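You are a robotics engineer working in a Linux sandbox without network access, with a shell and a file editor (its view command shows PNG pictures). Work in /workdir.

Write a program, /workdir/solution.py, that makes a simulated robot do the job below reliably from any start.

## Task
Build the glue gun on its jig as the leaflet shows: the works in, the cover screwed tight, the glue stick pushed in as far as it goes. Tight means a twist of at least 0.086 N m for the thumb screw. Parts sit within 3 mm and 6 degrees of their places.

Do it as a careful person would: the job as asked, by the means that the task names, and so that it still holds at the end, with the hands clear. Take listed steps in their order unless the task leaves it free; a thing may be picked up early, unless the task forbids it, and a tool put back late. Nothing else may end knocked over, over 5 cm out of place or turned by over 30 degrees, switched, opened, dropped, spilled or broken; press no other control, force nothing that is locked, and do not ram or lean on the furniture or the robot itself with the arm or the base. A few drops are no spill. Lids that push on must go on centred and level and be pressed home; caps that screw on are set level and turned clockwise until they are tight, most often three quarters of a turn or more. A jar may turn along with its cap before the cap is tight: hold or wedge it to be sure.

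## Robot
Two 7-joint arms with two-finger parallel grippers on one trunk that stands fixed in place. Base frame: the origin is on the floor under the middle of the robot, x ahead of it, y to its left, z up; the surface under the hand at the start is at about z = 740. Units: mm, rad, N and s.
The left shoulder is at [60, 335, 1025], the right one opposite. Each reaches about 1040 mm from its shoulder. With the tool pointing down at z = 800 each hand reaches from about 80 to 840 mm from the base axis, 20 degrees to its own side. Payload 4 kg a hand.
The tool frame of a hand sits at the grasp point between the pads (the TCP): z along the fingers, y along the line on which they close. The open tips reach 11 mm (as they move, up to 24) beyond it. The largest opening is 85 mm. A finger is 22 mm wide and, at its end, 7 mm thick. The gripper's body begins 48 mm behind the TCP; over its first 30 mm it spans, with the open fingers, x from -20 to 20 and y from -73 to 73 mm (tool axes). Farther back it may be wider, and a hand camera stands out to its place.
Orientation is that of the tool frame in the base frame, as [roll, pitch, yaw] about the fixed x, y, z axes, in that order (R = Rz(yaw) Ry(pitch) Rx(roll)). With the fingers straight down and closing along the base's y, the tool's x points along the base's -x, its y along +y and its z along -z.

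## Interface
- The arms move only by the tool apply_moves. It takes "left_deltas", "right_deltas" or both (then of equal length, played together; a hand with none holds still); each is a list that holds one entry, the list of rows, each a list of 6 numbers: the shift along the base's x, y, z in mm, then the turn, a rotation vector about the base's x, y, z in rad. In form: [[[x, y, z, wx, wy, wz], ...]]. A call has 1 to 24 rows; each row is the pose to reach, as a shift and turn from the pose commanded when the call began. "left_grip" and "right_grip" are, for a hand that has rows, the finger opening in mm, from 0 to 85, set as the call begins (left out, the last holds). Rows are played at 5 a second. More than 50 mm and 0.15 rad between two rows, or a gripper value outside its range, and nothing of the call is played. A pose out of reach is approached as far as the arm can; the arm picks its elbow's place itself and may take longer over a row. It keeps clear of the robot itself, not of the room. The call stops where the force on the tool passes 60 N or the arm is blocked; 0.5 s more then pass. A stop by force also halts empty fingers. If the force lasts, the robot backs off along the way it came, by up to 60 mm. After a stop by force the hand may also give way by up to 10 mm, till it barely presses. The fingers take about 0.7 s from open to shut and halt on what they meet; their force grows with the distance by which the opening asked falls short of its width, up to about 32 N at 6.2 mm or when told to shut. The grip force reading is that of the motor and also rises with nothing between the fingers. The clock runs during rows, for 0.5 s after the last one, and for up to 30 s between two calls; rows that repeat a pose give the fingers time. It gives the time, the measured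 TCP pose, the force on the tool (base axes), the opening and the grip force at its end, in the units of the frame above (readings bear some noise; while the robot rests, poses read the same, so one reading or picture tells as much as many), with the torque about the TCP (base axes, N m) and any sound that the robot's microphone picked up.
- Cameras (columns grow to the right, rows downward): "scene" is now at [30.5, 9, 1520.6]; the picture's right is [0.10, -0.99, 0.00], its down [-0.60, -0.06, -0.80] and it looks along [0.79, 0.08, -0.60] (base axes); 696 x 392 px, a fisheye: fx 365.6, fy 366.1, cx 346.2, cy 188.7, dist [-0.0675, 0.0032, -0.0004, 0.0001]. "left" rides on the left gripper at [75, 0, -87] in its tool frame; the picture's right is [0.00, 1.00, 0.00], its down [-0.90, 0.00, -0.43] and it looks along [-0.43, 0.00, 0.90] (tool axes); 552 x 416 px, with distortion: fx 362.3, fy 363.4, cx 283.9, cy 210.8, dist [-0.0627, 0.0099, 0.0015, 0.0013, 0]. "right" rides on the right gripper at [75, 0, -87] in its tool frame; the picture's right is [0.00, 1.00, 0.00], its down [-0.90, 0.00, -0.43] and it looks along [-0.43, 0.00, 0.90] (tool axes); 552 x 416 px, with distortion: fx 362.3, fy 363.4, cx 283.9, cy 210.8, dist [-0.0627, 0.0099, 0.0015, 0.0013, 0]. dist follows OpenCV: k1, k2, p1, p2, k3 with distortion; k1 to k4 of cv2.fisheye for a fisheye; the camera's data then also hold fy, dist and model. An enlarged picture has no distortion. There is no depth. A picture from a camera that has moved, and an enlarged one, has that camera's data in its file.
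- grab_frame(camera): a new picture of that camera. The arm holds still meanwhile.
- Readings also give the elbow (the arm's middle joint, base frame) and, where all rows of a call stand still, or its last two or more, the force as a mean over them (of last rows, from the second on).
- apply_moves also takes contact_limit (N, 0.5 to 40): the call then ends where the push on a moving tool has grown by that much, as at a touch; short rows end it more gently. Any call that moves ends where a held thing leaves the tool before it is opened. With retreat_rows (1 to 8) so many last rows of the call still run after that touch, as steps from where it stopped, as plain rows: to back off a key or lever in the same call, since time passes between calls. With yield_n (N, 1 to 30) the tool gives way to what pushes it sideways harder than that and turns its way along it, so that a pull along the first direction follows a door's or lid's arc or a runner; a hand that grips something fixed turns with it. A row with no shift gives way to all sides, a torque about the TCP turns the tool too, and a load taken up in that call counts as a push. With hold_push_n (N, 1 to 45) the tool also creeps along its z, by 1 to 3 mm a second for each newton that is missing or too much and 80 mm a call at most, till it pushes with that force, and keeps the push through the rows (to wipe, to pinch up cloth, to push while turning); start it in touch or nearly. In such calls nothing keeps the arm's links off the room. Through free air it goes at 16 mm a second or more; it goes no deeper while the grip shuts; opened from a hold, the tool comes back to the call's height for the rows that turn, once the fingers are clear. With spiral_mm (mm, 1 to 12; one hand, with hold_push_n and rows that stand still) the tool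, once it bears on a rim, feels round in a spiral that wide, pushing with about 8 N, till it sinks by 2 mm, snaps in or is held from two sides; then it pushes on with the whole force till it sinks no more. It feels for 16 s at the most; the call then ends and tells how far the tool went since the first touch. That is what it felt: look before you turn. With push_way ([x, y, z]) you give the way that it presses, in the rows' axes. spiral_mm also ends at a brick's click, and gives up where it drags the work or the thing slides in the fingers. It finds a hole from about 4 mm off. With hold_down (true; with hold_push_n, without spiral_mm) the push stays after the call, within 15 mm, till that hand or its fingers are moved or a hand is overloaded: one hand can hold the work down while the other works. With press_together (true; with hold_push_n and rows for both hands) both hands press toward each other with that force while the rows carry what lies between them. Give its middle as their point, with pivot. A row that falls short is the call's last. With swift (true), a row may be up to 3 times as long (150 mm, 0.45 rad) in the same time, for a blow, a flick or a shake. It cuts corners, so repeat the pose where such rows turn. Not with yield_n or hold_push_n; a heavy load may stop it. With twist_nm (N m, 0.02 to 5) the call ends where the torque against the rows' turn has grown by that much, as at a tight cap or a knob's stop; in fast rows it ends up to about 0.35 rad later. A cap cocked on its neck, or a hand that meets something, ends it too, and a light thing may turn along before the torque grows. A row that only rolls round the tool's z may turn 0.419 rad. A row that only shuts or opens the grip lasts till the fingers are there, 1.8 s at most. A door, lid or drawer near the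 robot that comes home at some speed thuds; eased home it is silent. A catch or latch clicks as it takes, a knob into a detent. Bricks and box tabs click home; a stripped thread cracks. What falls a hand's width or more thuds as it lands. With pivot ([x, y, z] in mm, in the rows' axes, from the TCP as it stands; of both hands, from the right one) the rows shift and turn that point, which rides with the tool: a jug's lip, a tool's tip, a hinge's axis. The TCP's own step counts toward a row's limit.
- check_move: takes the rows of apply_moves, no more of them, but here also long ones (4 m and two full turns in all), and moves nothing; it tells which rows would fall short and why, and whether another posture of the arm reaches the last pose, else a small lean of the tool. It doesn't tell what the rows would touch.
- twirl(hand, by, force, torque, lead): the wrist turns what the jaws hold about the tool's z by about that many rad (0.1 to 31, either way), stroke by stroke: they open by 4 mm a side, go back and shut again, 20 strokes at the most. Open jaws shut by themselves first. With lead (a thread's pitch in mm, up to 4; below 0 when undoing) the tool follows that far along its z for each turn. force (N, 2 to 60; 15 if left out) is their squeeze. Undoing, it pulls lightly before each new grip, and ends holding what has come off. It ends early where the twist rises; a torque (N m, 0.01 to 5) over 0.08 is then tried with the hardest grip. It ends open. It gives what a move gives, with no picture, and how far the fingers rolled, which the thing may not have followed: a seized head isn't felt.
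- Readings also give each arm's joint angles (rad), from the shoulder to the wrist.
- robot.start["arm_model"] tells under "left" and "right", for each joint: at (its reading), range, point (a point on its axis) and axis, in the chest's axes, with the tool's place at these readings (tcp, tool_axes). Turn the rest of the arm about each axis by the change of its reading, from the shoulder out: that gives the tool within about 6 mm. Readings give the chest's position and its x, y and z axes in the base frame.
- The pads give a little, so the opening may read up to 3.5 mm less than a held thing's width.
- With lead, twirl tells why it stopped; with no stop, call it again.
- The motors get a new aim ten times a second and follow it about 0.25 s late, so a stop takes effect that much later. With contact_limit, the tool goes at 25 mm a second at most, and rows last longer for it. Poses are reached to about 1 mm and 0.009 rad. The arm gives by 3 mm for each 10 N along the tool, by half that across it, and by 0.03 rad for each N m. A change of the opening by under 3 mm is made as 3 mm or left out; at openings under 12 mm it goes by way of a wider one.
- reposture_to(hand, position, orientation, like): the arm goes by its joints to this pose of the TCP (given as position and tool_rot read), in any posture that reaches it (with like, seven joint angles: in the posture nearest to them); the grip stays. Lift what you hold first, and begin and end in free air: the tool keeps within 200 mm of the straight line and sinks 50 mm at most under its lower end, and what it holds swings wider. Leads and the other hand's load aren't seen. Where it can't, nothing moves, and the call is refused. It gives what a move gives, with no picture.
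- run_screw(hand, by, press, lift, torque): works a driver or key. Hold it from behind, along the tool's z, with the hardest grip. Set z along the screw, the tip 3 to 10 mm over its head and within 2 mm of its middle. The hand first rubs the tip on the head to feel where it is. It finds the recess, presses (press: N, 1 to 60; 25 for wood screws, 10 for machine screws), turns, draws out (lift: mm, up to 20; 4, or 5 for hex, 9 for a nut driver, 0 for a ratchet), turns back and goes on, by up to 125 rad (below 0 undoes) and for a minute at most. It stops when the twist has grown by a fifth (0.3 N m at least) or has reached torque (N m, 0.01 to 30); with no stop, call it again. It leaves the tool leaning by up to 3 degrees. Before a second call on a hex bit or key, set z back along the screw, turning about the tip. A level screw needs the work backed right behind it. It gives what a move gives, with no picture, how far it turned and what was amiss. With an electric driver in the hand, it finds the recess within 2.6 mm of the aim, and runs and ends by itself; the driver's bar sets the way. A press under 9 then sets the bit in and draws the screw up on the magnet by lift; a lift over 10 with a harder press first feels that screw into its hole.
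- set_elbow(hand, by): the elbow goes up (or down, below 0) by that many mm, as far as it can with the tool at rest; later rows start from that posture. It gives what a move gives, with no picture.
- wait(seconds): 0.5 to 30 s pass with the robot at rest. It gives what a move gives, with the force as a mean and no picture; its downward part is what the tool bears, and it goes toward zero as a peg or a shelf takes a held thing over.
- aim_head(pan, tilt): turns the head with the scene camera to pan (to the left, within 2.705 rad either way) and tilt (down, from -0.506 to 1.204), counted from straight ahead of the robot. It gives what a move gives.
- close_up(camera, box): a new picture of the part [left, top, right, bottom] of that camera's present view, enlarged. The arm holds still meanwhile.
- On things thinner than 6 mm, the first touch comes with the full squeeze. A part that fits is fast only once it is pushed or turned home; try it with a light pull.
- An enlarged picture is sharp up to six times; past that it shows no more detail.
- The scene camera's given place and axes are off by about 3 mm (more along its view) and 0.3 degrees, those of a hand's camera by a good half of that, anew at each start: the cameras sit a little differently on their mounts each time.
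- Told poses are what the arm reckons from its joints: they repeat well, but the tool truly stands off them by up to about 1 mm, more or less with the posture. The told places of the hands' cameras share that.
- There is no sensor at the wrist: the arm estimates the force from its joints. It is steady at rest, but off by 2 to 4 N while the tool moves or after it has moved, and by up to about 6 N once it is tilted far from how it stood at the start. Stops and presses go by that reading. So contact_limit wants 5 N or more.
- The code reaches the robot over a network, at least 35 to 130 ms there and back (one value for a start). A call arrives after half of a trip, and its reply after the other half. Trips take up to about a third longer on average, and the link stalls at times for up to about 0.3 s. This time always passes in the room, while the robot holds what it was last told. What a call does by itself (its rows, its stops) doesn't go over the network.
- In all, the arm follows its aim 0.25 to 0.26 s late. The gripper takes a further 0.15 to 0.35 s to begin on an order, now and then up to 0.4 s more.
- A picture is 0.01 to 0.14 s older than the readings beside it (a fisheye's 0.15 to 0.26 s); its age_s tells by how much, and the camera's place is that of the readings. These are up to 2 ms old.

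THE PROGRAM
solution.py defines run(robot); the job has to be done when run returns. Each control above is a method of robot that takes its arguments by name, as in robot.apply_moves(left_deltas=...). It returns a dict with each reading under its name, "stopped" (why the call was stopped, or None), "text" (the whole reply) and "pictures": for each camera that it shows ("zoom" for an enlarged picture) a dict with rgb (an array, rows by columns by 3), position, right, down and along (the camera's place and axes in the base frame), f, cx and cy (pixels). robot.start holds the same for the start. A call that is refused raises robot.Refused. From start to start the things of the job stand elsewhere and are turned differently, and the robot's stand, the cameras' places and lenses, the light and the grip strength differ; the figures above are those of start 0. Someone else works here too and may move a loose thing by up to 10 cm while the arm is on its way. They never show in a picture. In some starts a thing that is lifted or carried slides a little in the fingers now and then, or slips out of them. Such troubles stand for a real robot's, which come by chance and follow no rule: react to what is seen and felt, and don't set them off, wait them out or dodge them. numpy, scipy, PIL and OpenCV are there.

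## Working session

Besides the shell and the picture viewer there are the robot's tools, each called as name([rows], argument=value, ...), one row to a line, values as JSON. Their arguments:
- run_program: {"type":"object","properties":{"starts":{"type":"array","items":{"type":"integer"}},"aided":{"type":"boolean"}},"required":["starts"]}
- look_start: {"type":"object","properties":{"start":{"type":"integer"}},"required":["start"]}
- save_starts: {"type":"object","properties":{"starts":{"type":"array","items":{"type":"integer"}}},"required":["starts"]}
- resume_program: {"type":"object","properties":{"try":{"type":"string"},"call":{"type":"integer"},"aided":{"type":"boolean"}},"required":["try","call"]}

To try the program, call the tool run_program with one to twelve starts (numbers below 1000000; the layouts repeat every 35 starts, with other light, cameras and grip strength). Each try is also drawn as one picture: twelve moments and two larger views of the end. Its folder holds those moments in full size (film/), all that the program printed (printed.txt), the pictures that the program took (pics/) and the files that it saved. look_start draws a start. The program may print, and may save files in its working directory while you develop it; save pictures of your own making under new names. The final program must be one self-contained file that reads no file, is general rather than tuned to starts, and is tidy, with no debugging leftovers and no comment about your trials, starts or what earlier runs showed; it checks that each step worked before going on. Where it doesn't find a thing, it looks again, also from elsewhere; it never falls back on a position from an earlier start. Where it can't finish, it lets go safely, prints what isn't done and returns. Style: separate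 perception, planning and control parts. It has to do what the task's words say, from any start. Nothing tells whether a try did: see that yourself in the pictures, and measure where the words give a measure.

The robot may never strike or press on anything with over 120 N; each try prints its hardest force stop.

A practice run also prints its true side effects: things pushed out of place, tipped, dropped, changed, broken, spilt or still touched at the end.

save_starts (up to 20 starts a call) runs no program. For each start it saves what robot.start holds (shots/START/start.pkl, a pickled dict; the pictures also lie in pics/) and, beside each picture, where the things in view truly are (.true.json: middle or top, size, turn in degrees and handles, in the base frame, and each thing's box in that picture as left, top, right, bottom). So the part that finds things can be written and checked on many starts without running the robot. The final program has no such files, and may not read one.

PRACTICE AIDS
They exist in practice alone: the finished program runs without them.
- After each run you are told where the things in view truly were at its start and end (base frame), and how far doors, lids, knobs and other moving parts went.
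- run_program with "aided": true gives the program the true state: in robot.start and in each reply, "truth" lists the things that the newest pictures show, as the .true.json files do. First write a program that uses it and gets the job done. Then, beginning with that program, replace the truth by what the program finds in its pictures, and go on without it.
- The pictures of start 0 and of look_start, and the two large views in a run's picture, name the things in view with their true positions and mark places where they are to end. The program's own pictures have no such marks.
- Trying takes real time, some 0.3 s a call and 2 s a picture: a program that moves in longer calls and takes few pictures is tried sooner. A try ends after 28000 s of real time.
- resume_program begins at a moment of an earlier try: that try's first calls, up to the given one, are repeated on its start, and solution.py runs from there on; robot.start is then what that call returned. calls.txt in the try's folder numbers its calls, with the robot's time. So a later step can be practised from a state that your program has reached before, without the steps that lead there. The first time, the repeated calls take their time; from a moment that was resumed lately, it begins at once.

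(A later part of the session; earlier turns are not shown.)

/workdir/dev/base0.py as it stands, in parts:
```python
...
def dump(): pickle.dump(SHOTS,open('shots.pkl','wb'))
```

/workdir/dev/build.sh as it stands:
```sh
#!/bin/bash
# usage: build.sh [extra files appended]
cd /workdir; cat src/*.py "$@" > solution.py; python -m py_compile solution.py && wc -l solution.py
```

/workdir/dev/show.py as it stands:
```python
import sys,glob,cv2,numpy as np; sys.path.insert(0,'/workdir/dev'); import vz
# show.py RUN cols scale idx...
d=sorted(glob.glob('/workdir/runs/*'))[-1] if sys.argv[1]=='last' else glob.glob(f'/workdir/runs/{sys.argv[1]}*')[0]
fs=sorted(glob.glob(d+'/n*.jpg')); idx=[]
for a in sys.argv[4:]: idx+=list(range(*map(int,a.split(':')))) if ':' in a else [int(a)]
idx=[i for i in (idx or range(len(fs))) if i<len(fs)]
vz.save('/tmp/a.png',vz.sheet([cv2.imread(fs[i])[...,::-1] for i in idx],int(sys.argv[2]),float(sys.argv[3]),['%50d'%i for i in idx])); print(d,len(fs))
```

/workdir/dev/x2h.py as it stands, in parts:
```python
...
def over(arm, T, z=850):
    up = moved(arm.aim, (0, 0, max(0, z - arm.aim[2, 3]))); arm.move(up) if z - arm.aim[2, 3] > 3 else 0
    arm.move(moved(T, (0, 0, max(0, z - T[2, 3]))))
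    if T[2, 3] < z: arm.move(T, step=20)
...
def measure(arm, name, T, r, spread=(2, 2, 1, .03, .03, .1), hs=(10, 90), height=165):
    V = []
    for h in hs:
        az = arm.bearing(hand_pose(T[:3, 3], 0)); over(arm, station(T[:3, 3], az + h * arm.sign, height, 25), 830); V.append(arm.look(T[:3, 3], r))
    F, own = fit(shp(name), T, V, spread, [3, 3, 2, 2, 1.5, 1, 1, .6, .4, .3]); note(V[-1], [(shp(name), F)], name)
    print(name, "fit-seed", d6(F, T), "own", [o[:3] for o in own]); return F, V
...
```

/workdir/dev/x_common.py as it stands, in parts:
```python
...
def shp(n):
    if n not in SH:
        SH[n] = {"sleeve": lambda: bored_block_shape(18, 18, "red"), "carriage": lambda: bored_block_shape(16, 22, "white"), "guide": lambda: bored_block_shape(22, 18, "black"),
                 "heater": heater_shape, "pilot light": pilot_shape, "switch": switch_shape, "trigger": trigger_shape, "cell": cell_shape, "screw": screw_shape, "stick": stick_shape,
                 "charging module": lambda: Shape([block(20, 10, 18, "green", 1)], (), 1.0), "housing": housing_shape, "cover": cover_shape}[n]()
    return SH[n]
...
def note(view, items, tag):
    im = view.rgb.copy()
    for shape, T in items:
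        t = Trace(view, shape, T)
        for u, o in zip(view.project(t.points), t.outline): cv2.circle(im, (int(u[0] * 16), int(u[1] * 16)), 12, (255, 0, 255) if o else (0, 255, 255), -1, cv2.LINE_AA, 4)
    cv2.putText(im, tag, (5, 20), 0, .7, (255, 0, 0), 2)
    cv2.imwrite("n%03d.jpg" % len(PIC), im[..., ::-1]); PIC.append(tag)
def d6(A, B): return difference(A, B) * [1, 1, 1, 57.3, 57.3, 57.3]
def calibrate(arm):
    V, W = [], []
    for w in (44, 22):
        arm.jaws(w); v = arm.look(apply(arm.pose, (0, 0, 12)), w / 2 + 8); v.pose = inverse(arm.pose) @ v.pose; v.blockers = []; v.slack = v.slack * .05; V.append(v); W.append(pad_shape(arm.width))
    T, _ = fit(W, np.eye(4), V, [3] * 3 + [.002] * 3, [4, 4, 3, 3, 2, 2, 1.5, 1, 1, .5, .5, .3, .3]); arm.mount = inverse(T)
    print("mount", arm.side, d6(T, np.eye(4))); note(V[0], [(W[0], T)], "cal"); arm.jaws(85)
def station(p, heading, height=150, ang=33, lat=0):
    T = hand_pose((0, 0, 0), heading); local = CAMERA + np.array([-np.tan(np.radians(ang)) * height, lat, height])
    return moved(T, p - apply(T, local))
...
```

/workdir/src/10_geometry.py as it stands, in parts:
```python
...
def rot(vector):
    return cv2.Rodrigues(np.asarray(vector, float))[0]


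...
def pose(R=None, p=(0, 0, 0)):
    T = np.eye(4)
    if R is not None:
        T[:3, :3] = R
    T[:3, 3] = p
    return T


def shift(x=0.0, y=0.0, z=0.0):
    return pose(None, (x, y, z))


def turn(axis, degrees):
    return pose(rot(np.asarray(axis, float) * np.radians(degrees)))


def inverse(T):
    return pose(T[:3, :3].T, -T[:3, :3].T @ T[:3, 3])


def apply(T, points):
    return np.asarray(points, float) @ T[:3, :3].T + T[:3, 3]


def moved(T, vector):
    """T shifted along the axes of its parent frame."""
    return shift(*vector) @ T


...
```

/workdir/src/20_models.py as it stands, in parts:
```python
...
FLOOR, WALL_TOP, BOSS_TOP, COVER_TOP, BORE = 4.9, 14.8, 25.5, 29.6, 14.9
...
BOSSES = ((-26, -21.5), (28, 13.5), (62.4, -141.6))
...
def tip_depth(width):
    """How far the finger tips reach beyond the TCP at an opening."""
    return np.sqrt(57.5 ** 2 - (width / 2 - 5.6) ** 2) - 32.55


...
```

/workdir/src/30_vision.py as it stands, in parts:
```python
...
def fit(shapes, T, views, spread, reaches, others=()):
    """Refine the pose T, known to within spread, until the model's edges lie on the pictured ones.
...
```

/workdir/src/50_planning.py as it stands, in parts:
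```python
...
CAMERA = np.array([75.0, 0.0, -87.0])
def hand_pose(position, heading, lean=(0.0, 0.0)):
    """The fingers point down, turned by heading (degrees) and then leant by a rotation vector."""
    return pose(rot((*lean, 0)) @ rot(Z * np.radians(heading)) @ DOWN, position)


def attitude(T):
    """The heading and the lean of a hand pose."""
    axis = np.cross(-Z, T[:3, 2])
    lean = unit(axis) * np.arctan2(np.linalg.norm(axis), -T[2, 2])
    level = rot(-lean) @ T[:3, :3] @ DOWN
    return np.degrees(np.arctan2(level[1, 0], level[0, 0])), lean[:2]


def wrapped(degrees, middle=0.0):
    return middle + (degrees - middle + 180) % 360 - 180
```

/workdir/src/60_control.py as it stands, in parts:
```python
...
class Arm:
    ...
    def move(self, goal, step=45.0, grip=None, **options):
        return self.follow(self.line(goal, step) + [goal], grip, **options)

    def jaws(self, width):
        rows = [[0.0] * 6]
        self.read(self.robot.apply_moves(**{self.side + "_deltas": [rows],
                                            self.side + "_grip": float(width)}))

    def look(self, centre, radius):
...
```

run_program(starts=[6], aided=true)

```text
start 6: the program ran to its end; ended at 324 s after 227 calls; force stops 0; side effects: none; picture: runs/015_start6/film.png
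truly, at the start (base frame, mm): heater middle [753.0, 282.0, 758.0], turned -90.0 degrees; red stick sleeve middle [641.0, 361.0, 758.0], turned -4.0 degrees; white feed carriage middle [702.0, 325.0, 758.0], turned 71.0 degrees; black stick guide middle [711.0, 253.0, 758.0], turned -26.0 degrees; glue gun trigger middle [511.0, 240.0, 748.0], turned 92.0 degrees; power switch middle [747.0, 389.0, 762.0], turned 112.0 degrees; pilot light module middle [774.0, 371.0, 761.0], turned -89.0 degrees; battery cell middle [623.0, 311.0, 757.0], turned -90.0 degrees; charging module middle [671.0, 369.0, 757.0], turned -98.0 degrees; glue gun cover middle [666.0, -179.0, 755.0], turned -90.0 degrees; long glue stick middle [799.0, -175.0, 763.0], turned -90.0 degrees; thumb screw middle [741.0, -66.0, 748.0], turned -43.0 degrees; thumb screw middle [593.0, -145.0, 761.0], turned -90.0 degrees; thumb screw middle [504.0, -222.0, 748.0], turned -67.0 degrees; right gun parts board middle [688.0, -175.0, 752.0], turned -90.0 degrees; left gun parts board middle [678.0, 310.0, 748.0], turned -90.0 degrees
truly, at the end (base frame, mm): heater middle [740.0, 148.0, 767.0], turned -90.0 degrees; red stick sleeve middle [740.0, 99.0, 767.0], turned 90.0 degrees; white feed carriage middle [739.0, 68.0, 767.0], turned 90.0 degrees; black stick guide middle [739.0, 18.0, 767.0], turned 90.0 degrees; glue gun trigger middle [687.0, 69.0, 765.0], turned -87.0 degrees; power switch middle [715.0, 25.0, 771.0], turned 90.0 degrees; pilot light module middle [719.0, 48.0, 770.0], turned -90.0 degrees; battery cell middle [666.0, 22.0, 766.0], turned 100.0 degrees; charging module middle [618.0, 13.0, 766.0], turned -80.0 degrees; glue gun cover middle [666.0, -179.0, 755.0], turned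 -90.0 degrees; long glue stick middle [799.0, -175.0, 763.0], turned -90.0 degrees; thumb screw middle [741.0, -66.0, 748.0], turned -43.0 degrees; thumb screw middle [593.0, -145.0, 761.0], turned -90.0 degrees; thumb screw middle [504.0, -222.0, 748.0], turned -67.0 degrees; yellow backdrop cloth middle [682.0, -558.0, 767.0], its own corners [[619.0, -453.0, 741.0], [684.0, -514.0, 741.0], [743.0, -611.0, 769.0], [721.0, -504.0, 757.0]], 18% lying open; left gun parts board middle [678.0, 310.0, 748.0], turned -90.0 degrees
 0.01] gun [ 0.51  0.23  0.12 -0.01  0.15  0.05]
 before descent [-0.66 -0.21 12.83  0.1  -0.16 -0.12] [ 0.1 -0.1 -0.2]
 descent False [ 0.09 -0.51 -0.16  0.1  -0.28 -0.12] [-1.   0.9  4.6] 11.3
 seated [ 0.18 -0.67  0.19 -0.92 -0.66 -0.79]
switch fit-seed [ 0.34  0.12 -0.26 -0.07 -0.21 -0.72] own [array([0.2 , 0.02, 0.05]), array([-0.2 , -0.02, -0.06])]
 picked None err [ 0.1   0.33 -0.25  0.14  0.01 -0.2 ] w 7.2 19.9 call heading 111
 in hand [-0.16 -0.04  0.08 -0.17 -0.61  0.01] gun [ 0.46  0.03  0.14  0.13  0.11 -0.05]
 before descent [-0.05  0.18 12.73 -0.03  0.07  0.25] [-1.1 -0.9  0.2]
 descent False [ 0.17 -0.22  0.23 -0.03 -0.1   0.31] [-1.  -0.3  4.4] 6.7
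 seated [-0.2  -0.18  0.67 -1.89  0.26  0.26]
trigger fit-seed [ 0.07  0.28  0.39 -0.76  2.83  0.48] own [array([-0.04, -0.02, -0.01]), array([0.04, 0.03, 0.03])]
 picked None err [-0.02  0.1  -0.3  -0.2  -0.04 -0.21] w 12.0 19.7 call heading 207
 in hand [ 0.11 -0.47 -0.11  0.18 -0.32 -0.56] gun [ 0.43 -0.12 -0.   -0.03  0.01 -0.02]
 before descent [-0.13 -0.04 20.57 -0.08  0.19 -0.08] [0.  0.  0.1]
 descent False [ 0.09  0.01 -0.43 -0.19  0.14 -0.08] [-1.4 -0.6  3.9] 12.0
 seated [ 0.19 -0.31 -0.65  0.24  1.64  1.22]
charging module fit-seed [-0.08  0.3  -0.37  0.62  2.26  1.37] own [array([ 0.09, -0.03,  0.01]), array([-0.09,  0.04, -0.02])]
 picked None err [-0.5   0.09 -0.56 -0.16 -0.03  0.03] w 10.1 19.7 call heading 83
 in hand [ 0.48  0.02  0.1   0.05  0.14 -0.09] gun [ 0.17 -0.16  0.53  0.07  0.1   0.17]
 before descent [-0.09  0.   13.11 -0.15 -0.09 -0.06] [-1.  -0.7  2. ]
 descent False [ 0.01 -0.7   2.51 -0.15 -0.09 -0.06] [-2.9  0.6 10.1] 10.1
 seated [-0.56 -0.36 -0.03  0.02 -2.45 -1.24]
cell fit-seed [ 0.22  0.2  -0.54  0.03 -0.19 -0.01] own [array([ 0.05, -0.07,  0.03]), array([-0.04,  0.07, -0.06])]
 picked None err [ 0.45  0.3  -0.01 -0.15  0.07  0.13] w 18.0 19.1 call heading 180
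 in hand [-0.24 -0.11  0.17  0.   -0.57 -0.03] gun [-0.22 -0.34  0.33 -0.05  0.06  0.09]
 before descent [-0.46  0.39 12.38  0.04  0.08  0.03] [-1.4 -0.7  0.5]
 descent False [ 0.24 -0.21  4.48  0.04  0.08  0.03] [-1.2 -0.5  1.8] 18.0
 seated [ 0.33  0.01  3.79  0.14 -0.47  0.08]
press 0 False [ 0.53 -0.23  3.38] [-0.8 -0.3  6.7] []
press -2 False [ 0.63 -0.63  0.78] [-1.9 -0.9 10.1] []
press -4 False [ 0.83 -0.43 -0.52] [-2. -1. 11.] []
press -6 False [ 0.73 -0.43 -0.52] [-3.2  0.3 17. ] []
press -8 False [ 0.93 -0.53 -0.62] [-6.   1.9 26.9] []
press -10 False [ 1.13 -0.53 -0.72] [-9.7  4.4 38.1] []
```

```bash
cd /workdir && grep -A5 -E "^guide" $(ls -d runs/* | tail -1)/printed.txt | cut -c1-200; tail -2 $(ls -d runs/* | tail -1)/calls.txt
```

```text
guide fit-seed [ 0.36  0.16 -0.48  0.4   0.39  0.08] own [array([0.19, 0.06, 0.08]), array([-0.18, -0.06, -0.1 ])]
 picked None err [-0.09  0.1   0.01 -0.16 -0.1  -0.04] w 22.1 19.3 call heading 244
 in hand [-0.25 -0.13  0.17 -0.18 -0.17  0.23] gun [ 0.09 -0.    0.16  0.    0.01  0.15]
 before descent [ 0.14 -0.14 12.81  0.07 -0.04 -0.25] [-0.8  0.4  1.9]
 descent False [ 0.19  0.18  0.13  0.12 -0.15 -0.31] [-1.8 -0.4  4.3] 22.1
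 seated [ 1.08  0.15  0.98 -0.39 -1.59 -0.37]
226 320.4 s apply_moves
227 324.4 s apply_moves
```

```bash
cd /workdir && cat > dev/x3.py <<'E'
def tail(r): return [l for l in r["text"].split("\n") if not l.startswith(("left", "right", "time", "chest", "head"))]
def run(robot):
    L, R = Arm(robot, "left"), Arm(robot, "right"); L.heading = 0
    calibrate(L); calibrate(R)
    gun, _ = measure(L, "housing", shift(740, 72, 752) @ turn(Z, -90), 110, (2, 2, 1, .005, .005, .02), (40, 130), 200)
    L.jaws(0)
    for d in (5, 7.5, 8.5, 9.5, 10.5, 11.5, 13, 14.5):
        P = gun @ shift(*BOSSES[2], BOSS_TOP) @ turn(Z, 100.5) @ hand_pose((0, -4.6 - d, tip_depth(0)), 0)
        if abs(wrapped(attitude(P)[0], 120) - 120) > 90: P = P @ turn(Z, 180)
        over(L, moved(P, (0, 0, 4)), 805); st = L.move(moved(P, (0, 0, -11)), step=2, contact_limit=5)
        q = apply(inverse(gun @ shift(*BOSSES[2], BOSS_TOP) @ turn(Z, 100.5)), apply(L.pose, (0, 0, tip_depth(0))))
        print("probe", d, bool(st), "gap", round(-q[1] - 4.6, 2), "depth", round(-q[2], 2), L.force); L.move(moved(P, (0, 0, 4)))
    over(L, hand_pose((400, 420, 1050), 0))
    C, _ = measure(R, "cover", shift(733, -179.5, 763) @ turn(Z, -90), 110, (2, 2, 1, .01, .01, .03), (40, 130), 200)
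    G = shift(45.5, -55, -9) @ turn(Z, 10.5) @ hand_pose((0, 0, tip_depth(42)), 90); pick = C @ G; print("heading", attitude(pick))
    R.jaws(56); over(R, moved(pick, (0, 0, 25))); st = R.move(pick, step=8, contact_limit=8); R.jaws(0); print("cover", st, R.width, d6(R.pose, pick)); rel = inverse(R.pose) @ C
    R.move(moved(R.aim, (0, 0, 25)), step=10); S = shift(z=COVER_TOP); over(R, moved(gun @ S @ inverse(rel), (0, 0, 24)), 845)
    v = R.look(apply(gun, (45, -70, 30)), 85); v.slack = v.slack * .01
    P, _ = fit(shp("cover"), R.pose @ rel, [v], (1, 1, .5, .02, .02, .02), [3, 2, 1.5, 1, 1, .6, .4, .3])
    g, _ = fit(shp("housing"), gun, [v], (1, 1, .5, .003, .003, .005), [1.5, 1, .6, .4, .3], [(shp("cover"), P, .7)]); note(v, [(shp("cover"), P)], "cover in hand")
    print("in hand", d6(P, R.pose @ rel), "gun", d6(g, gun)); rel = inverse(R.pose) @ P; goal = gun @ S @ inverse(rel)
    R.move(moved(goal, (0, 0, 20))); st = R.move(moved(goal, (0, 0, -2.5)), step=3, contact_limit=10); print("descent", st, d6(R.pose @ rel, gun @ S), R.force, tail(R.reply))
    R.jaws(52); R.move(moved(R.aim, (0, 0, 30)), step=10); R.jaws(85)
    C, _ = measure(R, "cover", gun @ S, 110, (2, 2, 2, .02, .02, .03), (10, 60), 200); print("cover seated", d6(C, gun @ S))
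    pickle.dump((gun, C, L.mount, R.mount), open("state.pkl", "wb")); print(repr(gun.round(4)), repr(C.round(4)), repr(R.mount.round(5)), repr(L.mount.round(5)))
E
dev/build.sh dev/x_common.py dev/x2h.py dev/x3.py
```

```text
703 solution.py
```

resume_program(try="015_start6", call=227, aided=true)

```text
start 6: the program ran to its end; ended at 420 s after 66 calls; force stops 0; side effects: none; picture: runs/016_start6/film.png
truly, at the start (base frame, mm): heater middle [753.0, 282.0, 758.0], turned -90.0 degrees; red stick sleeve middle [641.0, 361.0, 758.0], turned -4.0 degrees; white feed carriage middle [702.0, 325.0, 758.0], turned 71.0 degrees; black stick guide middle [711.0, 253.0, 758.0], turned -26.0 degrees; glue gun trigger middle [511.0, 240.0, 748.0], turned 92.0 degrees; power switch middle [747.0, 389.0, 762.0], turned 112.0 degrees; pilot light module middle [774.0, 371.0, 761.0], turned -89.0 degrees; battery cell middle [623.0, 311.0, 757.0], turned -90.0 degrees; charging module middle [671.0, 369.0, 757.0], turned -98.0 degrees; glue gun cover middle [666.0, -179.0, 755.0], turned -90.0 degrees; long glue stick middle [799.0, -175.0, 763.0], turned -90.0 degrees; thumb screw middle [741.0, -66.0, 748.0], turned -43.0 degrees; thumb screw middle [593.0, -145.0, 761.0], turned -90.0 degrees; thumb screw middle [504.0, -222.0, 748.0], turned -67.0 degrees; right gun parts board middle [688.0, -175.0, 752.0], turned -90.0 degrees; left gun parts board middle [678.0, 310.0, 748.0], turned -90.0 degrees
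truly, at the end (base frame, mm): heater middle [740.0, 148.0, 767.0], turned -89.0 degrees; red stick sleeve middle [740.0, 99.0, 767.0], turned 90.0 degrees; white feed carriage middle [740.0, 68.0, 767.0], turned 89.0 degrees; black stick guide middle [739.0, 18.0, 767.0], turned 89.0 degrees; glue gun trigger middle [688.0, 70.0, 765.0], turned -88.0 degrees; power switch middle [715.0, 25.0, 771.0], turned 89.0 degrees; pilot light module middle [719.0, 48.0, 770.0], turned -91.0 degrees; battery cell middle [666.0, 22.0, 766.0], turned 100.0 degrees; charging module middle [617.0, 14.0, 766.0], turned -80.0 degrees; glue gun cover middle [672.0, 71.0, 776.0], turned -90.0 degrees; long glue stick middle [799.0, -175.0, 763.0], turned -90.0 degrees; thumb screw middle [741.0, -66.0, 748.0], turned -43.0 degrees; glue gun housing middle [673.0, 73.0, 765.0], turned -91.0 degrees; glue gun jig middle [678.0, 80.0, 750.0], turned -90.0 degrees; right gun parts board middle [688.0, -175.0, 752.0], turned -90.0 degrees; glue gun leaflet middle [929.0, 46.0, 873.0], turned -91.0 degrees
mount left [-0.46 -0.54 -0.01  0.04 -0.01 -0.11]
mount right [-1.28 -1.73 -2.19  0.12  0.   -0.1 ]
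housing fit-seed [-0.29 -0.32 -0.1  -0.08 -0.25 -0.05] own [array([0.01, 0.13, 0.02]), array([-0.01, -0.13, -0.02])]
probe 5 True gap 5.0 depth 6.25 [-1.7 -1.1  2.4]
probe 7.5 True gap 7.71 depth 6.36 [-2.5  0.   2.9]
probe 8.5 True gap 8.61 depth 6.36 [-1.5 -0.6  2.3]
probe 9.5 False gap 10.47 depth 9.97 [-1.4 -1.2  4.2]
probe 10.5 False gap 10.59 depth 10.77 [-1.3  0.3  1.7]
probe 11.5 False gap 11.88 depth 10.87 [-1.4  0.6  2.7]
probe 13 False gap 13.03 depth 10.87 [-0.6 -0.2  1.7]
probe 14.5 False gap 14.86 depth 10.97 [-1.1 -0.2  2.8]
cover fit-seed [-0.28  0.62 -1.18 -0.12  0.28 -0.03] own [array([-0.03, -0.21,  0.09]), array([ 0.02,  0.22, -0.13])]
heading (np.float64(10.467185838307943), array([-0.,  0.]))
cover None 42.5 [-0.06 -0.58  0.37  0.1   0.01 -0.01]
in hand [ 0.51  0.2   0.42 -0.33 -0.74 -0.02] gun [ 0.19  0.18  0.05 -0.    0.   -0.02]
descent None [ 0.04 -0.6   1.16 -0.13  0.08 -0.06] [-3.2  0.9  6.3] []
cover fit-seed [-0.37 -0.7   0.15 -0.02  1.7  -0.07] own [array([ 0.02, -0.07, -0.  ]), array([-0.03,  0.06,  0.  ])]
cover seated [-0.37 -0.7   0.15 -0.02  1.7  -0.07]
array([[ -0.  ,   1.  ,  -0.  , 739.71],
       [ -1.  ,  -0.  ,   0.  ,  71.68],
       [  0.  ,   0.  ,   1.  , 751.9 ],
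       [  0.  ,   0.  ,   0.  ,   1.  ]]) array([[ -0.  ,   1.  ,   0.03, 739.21],
       [ -1.  ,  -0.  ,   0.  ,  71.02],
       [  0.  ,  -0.03,   1.  , 781.65],
       [  0.  ,   0.  ,   0.  ,   1.  ]]) array([[ 1.  , -0.  , -0.  ,  1.28],
       [ 0.  ,  1.  ,  0.  ,  1.74],
       [ 0.  , -0.  ,  1.  ,  2.18],
       [ 0.  ,  0.  ,  0.  ,  1.  ]]) array([[ 1.  , -0.  ,  0.  ,  0.46],
       [ 0.  ,  1.  ,  0.  ,  0.54],
       [-0.  , -0.  ,  1.  ,  0.01],
       [ 0.  ,  0.  ,  0.  ,  1.  ]])
```

```bash
cd /workdir && head -22 $(ls -d runs/* | tail -1)/printed.txt | cut -c1-300; tail -1 $(ls -d runs/* | tail -1)/calls.txt; python dev/show.py last 3 0.8 2:6
```

```text
mount left [-0.46 -0.54 -0.01  0.04 -0.01 -0.11]
mount right [-1.28 -1.73 -2.19  0.12  0.   -0.1 ]
housing fit-seed [-0.29 -0.32 -0.1  -0.08 -0.25 -0.05] own [array([0.01, 0.13, 0.02]), array([-0.01, -0.13, -0.02])]
probe 5 True gap 5.0 depth 6.25 [-1.7 -1.1  2.4]
probe 7.5 True gap 7.71 depth 6.36 [-2.5  0.   2.9]
probe 8.5 True gap 8.61 depth 6.36 [-1.5 -0.6  2.3]
probe 9.5 False gap 10.47 depth 9.97 [-1.4 -1.2  4.2]
probe 10.5 False gap 10.59 depth 10.77 [-1.3  0.3  1.7]
probe 11.5 False gap 11.88 depth 10.87 [-1.4  0.6  2.7]
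probe 13 False gap 13.03 depth 10.87 [-0.6 -0.2  1.7]
probe 14.5 False gap 14.86 depth 10.97 [-1.1 -0.2  2.8]
cover fit-seed [-0.28  0.62 -1.18 -0.12  0.28 -0.03] own [array([-0.03, -0.21,  0.09]), array([ 0.02,  0.22, -0.13])]
heading (np.float64(10.467185838307943), array([-0.,  0.]))
cover None 42.5 [-0.06 -0.58  0.37  0.1   0.01 -0.01]
in hand [ 0.51  0.2   0.42 -0.33 -0.74 -0.02] gun [ 0.19  0.18  0.05 -0.    0.   -0.02]
descent None [ 0.04 -0.6   1.16 -0.13  0.08 -0.06] [-3.2  0.9  6.3] []
cover fit-seed [-0.37 -0.7   0.15 -0.02  1.7  -0.07] own [array([ 0.02, -0.07, -0.  ]), array([-0.03,  0.06,  0.  ])]
cover seated [-0.37 -0.7   0.15 -0.02  1.7  -0.07]
array([[ -0.  ,   1.  ,  -0.  , 739.71],
       [ -1.  ,  -0.  ,   0.  ,  71.68],
       [  0.  ,   0.  ,   1.  , 751.9 ],
       [  0.  ,   0.  ,   0.  ,   1.  ]]) array([[ -0.  ,   1.  ,   0.03, 739.21],
293 420.4 s close_up
/workdir/runs/016_start6 6
```

View /tmp/a.png

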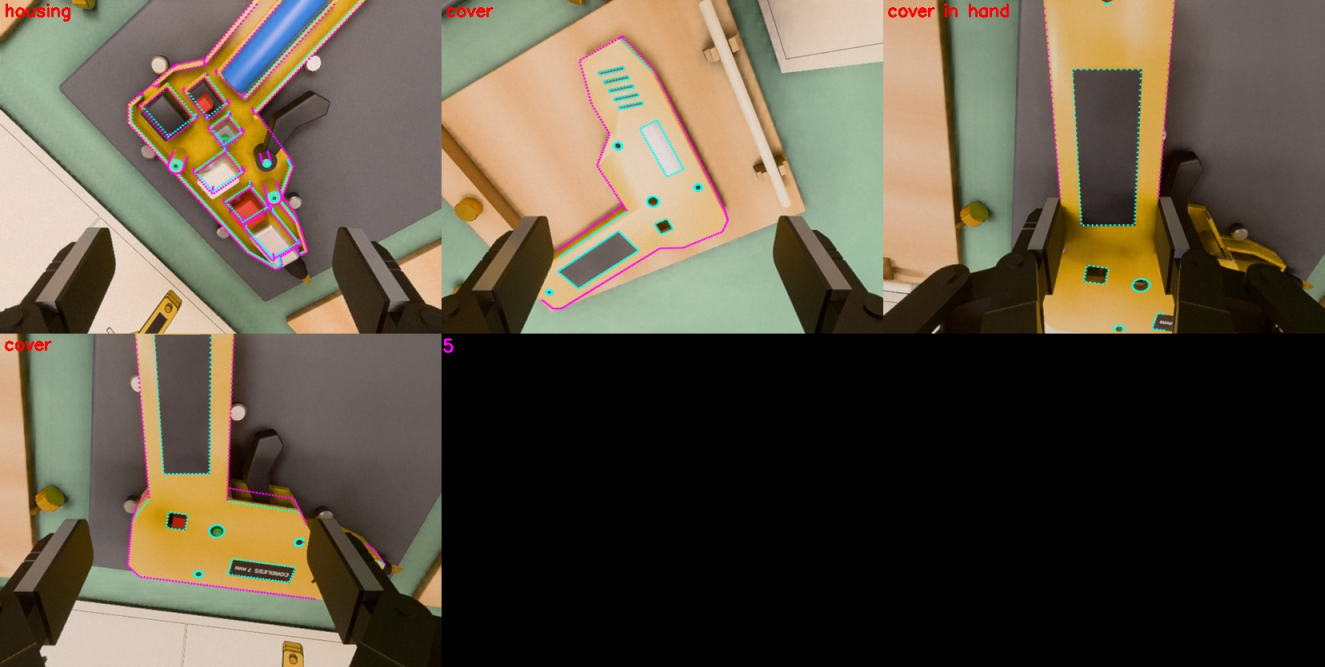

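```bash
cd /workdir
cat > dev/x3.py <<'E'
def tail(r): return [l for l in r["text"].split("\n") if not l.startswith(("left", "right", "time", "chest", "head"))]
def run(robot):
    L, R = Arm(robot, "left"), Arm(robot, "right"); R.heading = -40
    R.mount = shift(1.28, 1.74, 2.18) @ pose(rot(np.radians([-.12, 0, .1]))); gun = shift(739.7, 71.7, 751.9) @ turn(Z, -90); S = shift(z=COVER_TOP)
    R.jaws(0)
    for xy in ((58, -120), (0, -10)):
        P = hand_pose(apply(gun, (*xy, COVER_TOP + tip_depth(0))), 0) if xy[1] < -50 else hand_pose(apply(gun, (*xy, COVER_TOP)), 0) @ turn(Y, -15) @ shift(z=-tip_depth(0) - 2.8)
        over(R, moved(P, (0, 0, 12)), 830)
        for d in (3, 1, -1, -3, -5, -7):
            st = R.move(moved(P, (0, 0, d)), step=3, contact_limit=35); print("press", d, bool(st), d6(R.pose, P)[:3], R.force, tail(R.reply))
        R.move(moved(P, (0, 0, 20)))
    R.jaws(85); V = []
    for h, c in ((0, (40, -80, 15)), (20, (0, -20, 15))):
        c = apply(gun, c); over(R, station(c, h, 170, 45), 830); V.append(R.look(c, 80))
    C, _ = fit(shp("cover"), gun @ S @ turn(X, -.8), V, (2, 2, 2, .02, .02, .03), [4, 3, 2, 2, 1, 1, .5, .3]); print("cover", d6(C, gun @ S))
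    g, _ = fit(shp("housing"), gun, V, (1, 1, .5, .003, .003, .01), [1.5, 1, .6, .4, .3], [(shp("cover"), C, .3)]); print("gun", d6(g, gun)); note(V[0], [], "cover"); note(V[1], [], "cover")
    T, V = measure(R, "screw", shift(593, -145, 768), 22, (2, 2, 1, .01, .01, .001)); G = hand_pose((0, 0, -3 + tip_depth(16)), 0); pick = hand_pose(T[:3, 3] + G[:3, 3], -90)
    R.jaws(28); over(R, moved(pick, (0, 0, 25)), 830); R.move(pick, step=8, contact_limit=8); R.jaws(0); print("screw", R.width); rel = inverse(R.pose) @ T
    R.move(moved(R.aim, (0, 0, 30)), step=10); print(R.force); top = C @ shift(*BOSSES[2], 4.5); top = pose(T[:3, :3], top[:3, 3]); over(R, moved(top @ inverse(rel), (0, 0, 20)), 845)
    v = R.look(apply(top, (0, 0, 5)), 35); v.slack = v.slack * .01
    P, _ = fit(shp("screw"), R.pose @ rel, [v], (1, 1, .4, .02, .02, .001), [2, 1.5, 1, 1, .6, .4, .3]); C2, _ = fit(shp("cover"), C, [v], (1, 1, .4, .002, .002, .002), [2, 1.5, 1, 1, .6, .4, .3], [(shp("screw"), P, 1)])
    note(v, [(shp("screw"), P), (shp("cover"), C2)], "screw in hand"); print("in hand", d6(P, R.pose @ rel), d6(C2, C)); rel = inverse(R.pose) @ P
    top = pose(T[:3, :3], (C2 @ shift(*BOSSES[2], 4.5))[:3, 3]); goal = top @ inverse(rel)
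    for d in (17, 13, 11, 9, 7, 5, 3, 1, -1):
        st = R.move(moved(goal, (0, 0, d)), step=2, contact_limit=6); print("down", d, bool(st), d6(R.pose @ rel, top)[:3], R.force, tail(R.reply))
        if st or R.force[2] > 5: break
    note(R.look(apply(top, (0, 0, 5)), 25), [], "set")
E
dev/build.sh dev/x_common.py dev/x2h.py dev/x3.py
```

```text
705 solution.py
```

resume_program(try="016_start6", call=293, aided=true)

```text
start 6: the program ran to its end; ended at 476 s after 48 calls; force stops 0; side effects: gun screw2 is still touched; picture: runs/017_start6/film.png
truly, at the start (base frame, mm): heater middle [753.0, 282.0, 758.0], turned -90.0 degrees; red stick sleeve middle [641.0, 361.0, 758.0], turned -4.0 degrees; white feed carriage middle [702.0, 325.0, 758.0], turned 71.0 degrees; black stick guide middle [711.0, 253.0, 758.0], turned -26.0 degrees; glue gun trigger middle [511.0, 240.0, 748.0], turned 92.0 degrees; power switch middle [747.0, 389.0, 762.0], turned 112.0 degrees; pilot light module middle [774.0, 371.0, 761.0], turned -89.0 degrees; battery cell middle [623.0, 311.0, 757.0], turned -90.0 degrees; charging module middle [671.0, 369.0, 757.0], turned -98.0 degrees; glue gun cover middle [666.0, -179.0, 755.0], turned -90.0 degrees; long glue stick middle [799.0, -175.0, 763.0], turned -90.0 degrees; thumb screw middle [741.0, -66.0, 748.0], turned -43.0 degrees; thumb screw middle [593.0, -145.0, 761.0], turned -90.0 degrees; thumb screw middle [504.0, -222.0, 748.0], turned -67.0 degrees; right gun parts board middle [688.0, -175.0, 752.0], turned -90.0 degrees; left gun parts board middle [678.0, 310.0, 748.0], turned -90.0 degrees
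truly, at the end (base frame, mm): heater middle [740.0, 148.0, 767.0], turned -89.0 degrees; red stick sleeve middle [740.0, 99.0, 767.0], turned 90.0 degrees; white feed carriage middle [740.0, 68.0, 767.0], turned 89.0 degrees; black stick guide middle [739.0, 18.0, 767.0], turned 89.0 degrees; glue gun trigger middle [688.0, 70.0, 765.0], turned -88.0 degrees; power switch middle [715.0, 25.0, 771.0], turned 89.0 degrees; pilot light module middle [719.0, 48.0, 771.0], turned -91.0 degrees; battery cell middle [666.0, 22.0, 766.0], turned 100.0 degrees; charging module middle [618.0, 14.0, 766.0], turned -80.0 degrees; glue gun cover middle [673.0, 71.0, 776.0], turned -90.0 degrees; long glue stick middle [799.0, -175.0, 763.0], turned -90.0 degrees; thumb screw middle [741.0, -66.0, 748.0], turned -43.0 degrees; thumb screw middle [598.0, 8.0, 789.0], turned -90.0 degrees; glue gun housing middle [673.0, 73.0, 765.0], turned -91.0 degrees; glue gun jig middle [678.0, 80.0, 750.0], turned -90.0 degrees; right gun parts board middle [688.0, -175.0, 752.0], turned -90.0 degrees
press 3 False [ 0.1  -0.6   2.82] [ 0.4  0.2 -1.5] []
press 1 False [ 0.4  -0.3   2.52] [ 0.1 -0.6  1.1] []
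press -1 False [ 0.6  -0.1   2.52] [-0.7 -1.   4.2] []
press -3 False [ 0.6  -0.1   2.42] [-1.6 -2.6 10.9] []
press -5 False [0.9  0.   2.52] [-2.3 -4.2 20. ] []
press -7 False [1.1  0.3  2.32] [-4.9 -6.2 33.5] []
press 3 False [-0.09 -0.1   2.26] [-1.1 -1.4 -0.1] []
press 1 False [-0.09  0.1   0.76] [-1.6 -1.5  0. ] []
press -1 False [0.01 0.3  0.76] [-1.9 -1.9  2.5] []
press -3 False [0.31 0.4  0.66] [-2.7 -2.2  4.9] []
press -5 False [0.61 0.6  0.46] [-3.4 -2.3  9.7] []
press -7 False [0.91 0.8  0.36] [-4.6 -2.9 17.8] []
cover [-0.18 -0.87  0.46  0.08  1.39 -0.16]
gun [ 0.37 -0.19  0.26  0.07 -0.03 -0.31]
screw fit-seed [-0.11  0.27  0.51  0.05  0.    0.  ] own [array([-0.1 ,  0.02, -0.02]), array([ 0.09, -0.01,  0.04])]
screw 16.1
[ 0.3  0.9 -1.5]
in hand [-0.01 -0.01 -0.07 -0.34  0.15  0.  ] [ 0.12 -0.18 -0.4   0.03 -0.06  0.03]
down 17 False [-0.11 -0.34 17.1 ] [-0.5  1.  -0.5] []
down 13 False [ 0.05 -0.24 12.7 ] [-1.8  0.2 -0.5] []
down 11 False [ 0.25 -0.24 10.9 ] [-1.6  0.3  0. ] []
down 9 False [0.09 0.06 8.6 ] [-1.3 -0.2  0.4] []
down 7 False [ 0.09 -0.24  6.8 ] [-0.7  0.   0.5] []
down 5 False [ 0.29 -0.04  6.7 ] [-0.5  0.   2.5] []
down 3 False [ 0.39 -0.04  6.7 ] [-1.5 -0.7  5.4] []
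```

```bash
cd /workdir && head -12 $(ls -d runs/* | tail -1)/printed.txt | cut -c1-300; tail -1 $(ls -d runs/* | tail -1)/calls.txt; python dev/show.py last 3 0.9
```

```text
press 3 False [ 0.1  -0.6   2.82] [ 0.4  0.2 -1.5] []
press 1 False [ 0.4  -0.3   2.52] [ 0.1 -0.6  1.1] []
press -1 False [ 0.6  -0.1   2.52] [-0.7 -1.   4.2] []
press -3 False [ 0.6  -0.1   2.42] [-1.6 -2.6 10.9] []
press -5 False [0.9  0.   2.52] [-2.3 -4.2 20. ] []
press -7 False [1.1  0.3  2.32] [-4.9 -6.2 33.5] []
press 3 False [-0.09 -0.1   2.26] [-1.1 -1.4 -0.1] []
press 1 False [-0.09  0.1   0.76] [-1.6 -1.5  0. ] []
press -1 False [0.01 0.3  0.76] [-1.9 -1.9  2.5] []
press -3 False [0.31 0.4  0.66] [-2.7 -2.2  4.9] []
press -5 False [0.61 0.6  0.46] [-3.4 -2.3  9.7] []
press -7 False [0.91 0.8  0.36] [-4.6 -2.9 17.8] []
341 475.7 s close_up
/workdir/runs/017_start6 5
```

View /tmp/a.png

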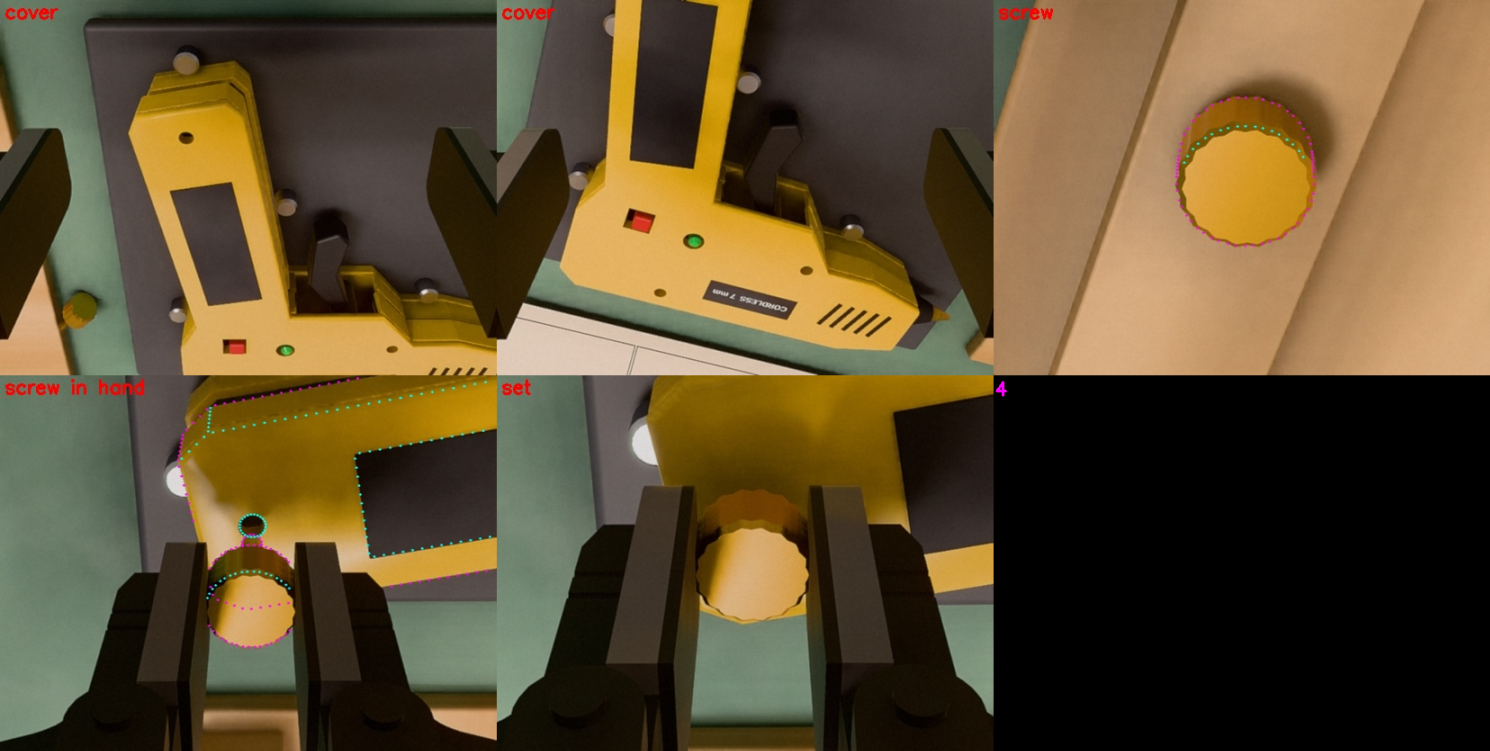

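```bash
cd /workdir && tail -22 runs/016_start6/calls.txt | tr '\n' ';'; cat > dev/x4.py <<'E'
def run(robot):
    L, R = Arm(robot, "left"), Arm(robot, "right"); print(R.width, R.pose[:3, 3]); out = []
    R.move(moved(R.aim, (0, 0, 120)))
    R.move(hand_pose((520, -110, 1000), 0, (1.35, 0))); c = apply(R.pose, (-15, 0, 25)); print(R.pose)
    for lean, h in (((-1.1, 0), 0), ((-1.5, 0), 60), ((-.8, .3), 90)):
        T = hand_pose((0, 0, 0), h, lean); T = moved(T, c - apply(T, CAMERA + 230 * np.array([-.43, 0, .9]))); L.move(T); print(d6(L.pose, T))
        note(L.look(c, 100), [], "under")
        for q in ((75, -12, 25), (-50, 20, 25), (-45, -60, 25), (-45, 60, 25)):
            v = L.look(apply(R.pose, q), 38); note(v, [], "under")
E
dev/build.sh dev/x_common.py dev/x2h.py dev/x4.py
```

```text
272 392.4 s apply_moves;273 392.5 s close_up;274 394.1 s apply_moves;275 398.2 s apply_moves;276 399.6 s apply_moves;277 401.4 s apply_moves;278 403.4 s apply_moves;279 404.7 s apply_moves;280 405.9 s apply_moves;281 408.1 s apply_moves;282 409.3 s apply_moves;283 409.4 s close_up;284 410.4 s apply_moves;285 412.8 s apply_moves;286 414.4 s apply_moves;287 415.8 s apply_moves;288 417.2 s apply_moves;289 418.2 s apply_moves;290 419.5 s apply_moves;291 419.6 s close_up;292 420.4 s apply_moves;293 420.4 s close_up;687 solution.py
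```

resume_program(try="016_start6", call=280, aided=false)

```text
start 6: the program ran to its end; ended at 421 s after 20 calls; force stops 0; side effects: gun upper is still touched; picture: runs/018_start6/film.png
truly, at the start (base frame, mm): heater middle [753.0, 282.0, 758.0], turned -90.0 degrees; red stick sleeve middle [641.0, 361.0, 758.0], turned -4.0 degrees; white feed carriage middle [702.0, 325.0, 758.0], turned 71.0 degrees; black stick guide middle [711.0, 253.0, 758.0], turned -26.0 degrees; glue gun trigger middle [511.0, 240.0, 748.0], turned 92.0 degrees; power switch middle [747.0, 389.0, 762.0], turned 112.0 degrees; pilot light module middle [774.0, 371.0, 761.0], turned -89.0 degrees; battery cell middle [623.0, 311.0, 757.0], turned -90.0 degrees; charging module middle [671.0, 369.0, 757.0], turned -98.0 degrees; glue gun cover middle [666.0, -179.0, 755.0], turned -90.0 degrees; long glue stick middle [799.0, -175.0, 763.0], turned -90.0 degrees; thumb screw middle [741.0, -66.0, 748.0], turned -43.0 degrees; thumb screw middle [593.0, -145.0, 761.0], turned -90.0 degrees; thumb screw middle [504.0, -222.0, 748.0], turned -67.0 degrees; right gun parts board middle [688.0, -175.0, 752.0], turned -90.0 degrees; left gun parts board middle [678.0, 310.0, 748.0], turned -90.0 degrees
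truly, at the end (base frame, mm): heater middle [741.0, 148.0, 767.0], turned -91.0 degrees; red stick sleeve middle [740.0, 99.0, 767.0], turned 90.0 degrees; white feed carriage middle [740.0, 68.0, 767.0], turned 89.0 degrees; black stick guide middle [739.0, 18.0, 767.0], turned 89.0 degrees; glue gun trigger middle [688.0, 70.0, 765.0], turned -88.0 degrees; power switch middle [715.0, 25.0, 771.0], turned 89.0 degrees; pilot light module middle [719.0, 48.0, 770.0], turned -91.0 degrees; battery cell middle [666.0, 22.0, 766.0], turned 100.0 degrees; charging module middle [617.0, 14.0, 766.0], turned -80.0 degrees; glue gun cover middle [516.0, -80.0, 1041.0], turned -130.0 degrees; thumb screw middle [741.0, -66.0, 748.0], turned -43.0 degrees; thumb screw middle [593.0, -145.0, 761.0], turned -90.0 degrees; right gun parts board middle [688.0, -175.0, 752.0], turned -90.0 degrees; glue gun housing middle [673.0, 73.0, 765.0], turned -91.0 degrees; glue gun jig middle [678.0, 80.0, 750.0], turned -90.0 degrees; glue gun leaflet middle [929.0, 46.0, 873.0], turned -91.0 degrees
42.5 [ 678.1 -224.2  845.9]
[[  -1.     -0.     -0.    519.3 ]
 [  -0.      0.21    0.98 -110.3 ]
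 [  -0.      0.98   -0.21  999.1 ]
 [   0.      0.      0.      1.  ]]
[ 0.03 -0.09  0.02  0.14  0.17 -0.32]
[ 0.18 -0.08 -0.09 -0.1  -0.06 -0.01]
[-0.24 -0.07  0.27 -0.12  0.03 -0.24]
```

```bash
cd /workdir && python dev/show.py last 5 0.7
```

```text
/workdir/runs/018_start6 15
```

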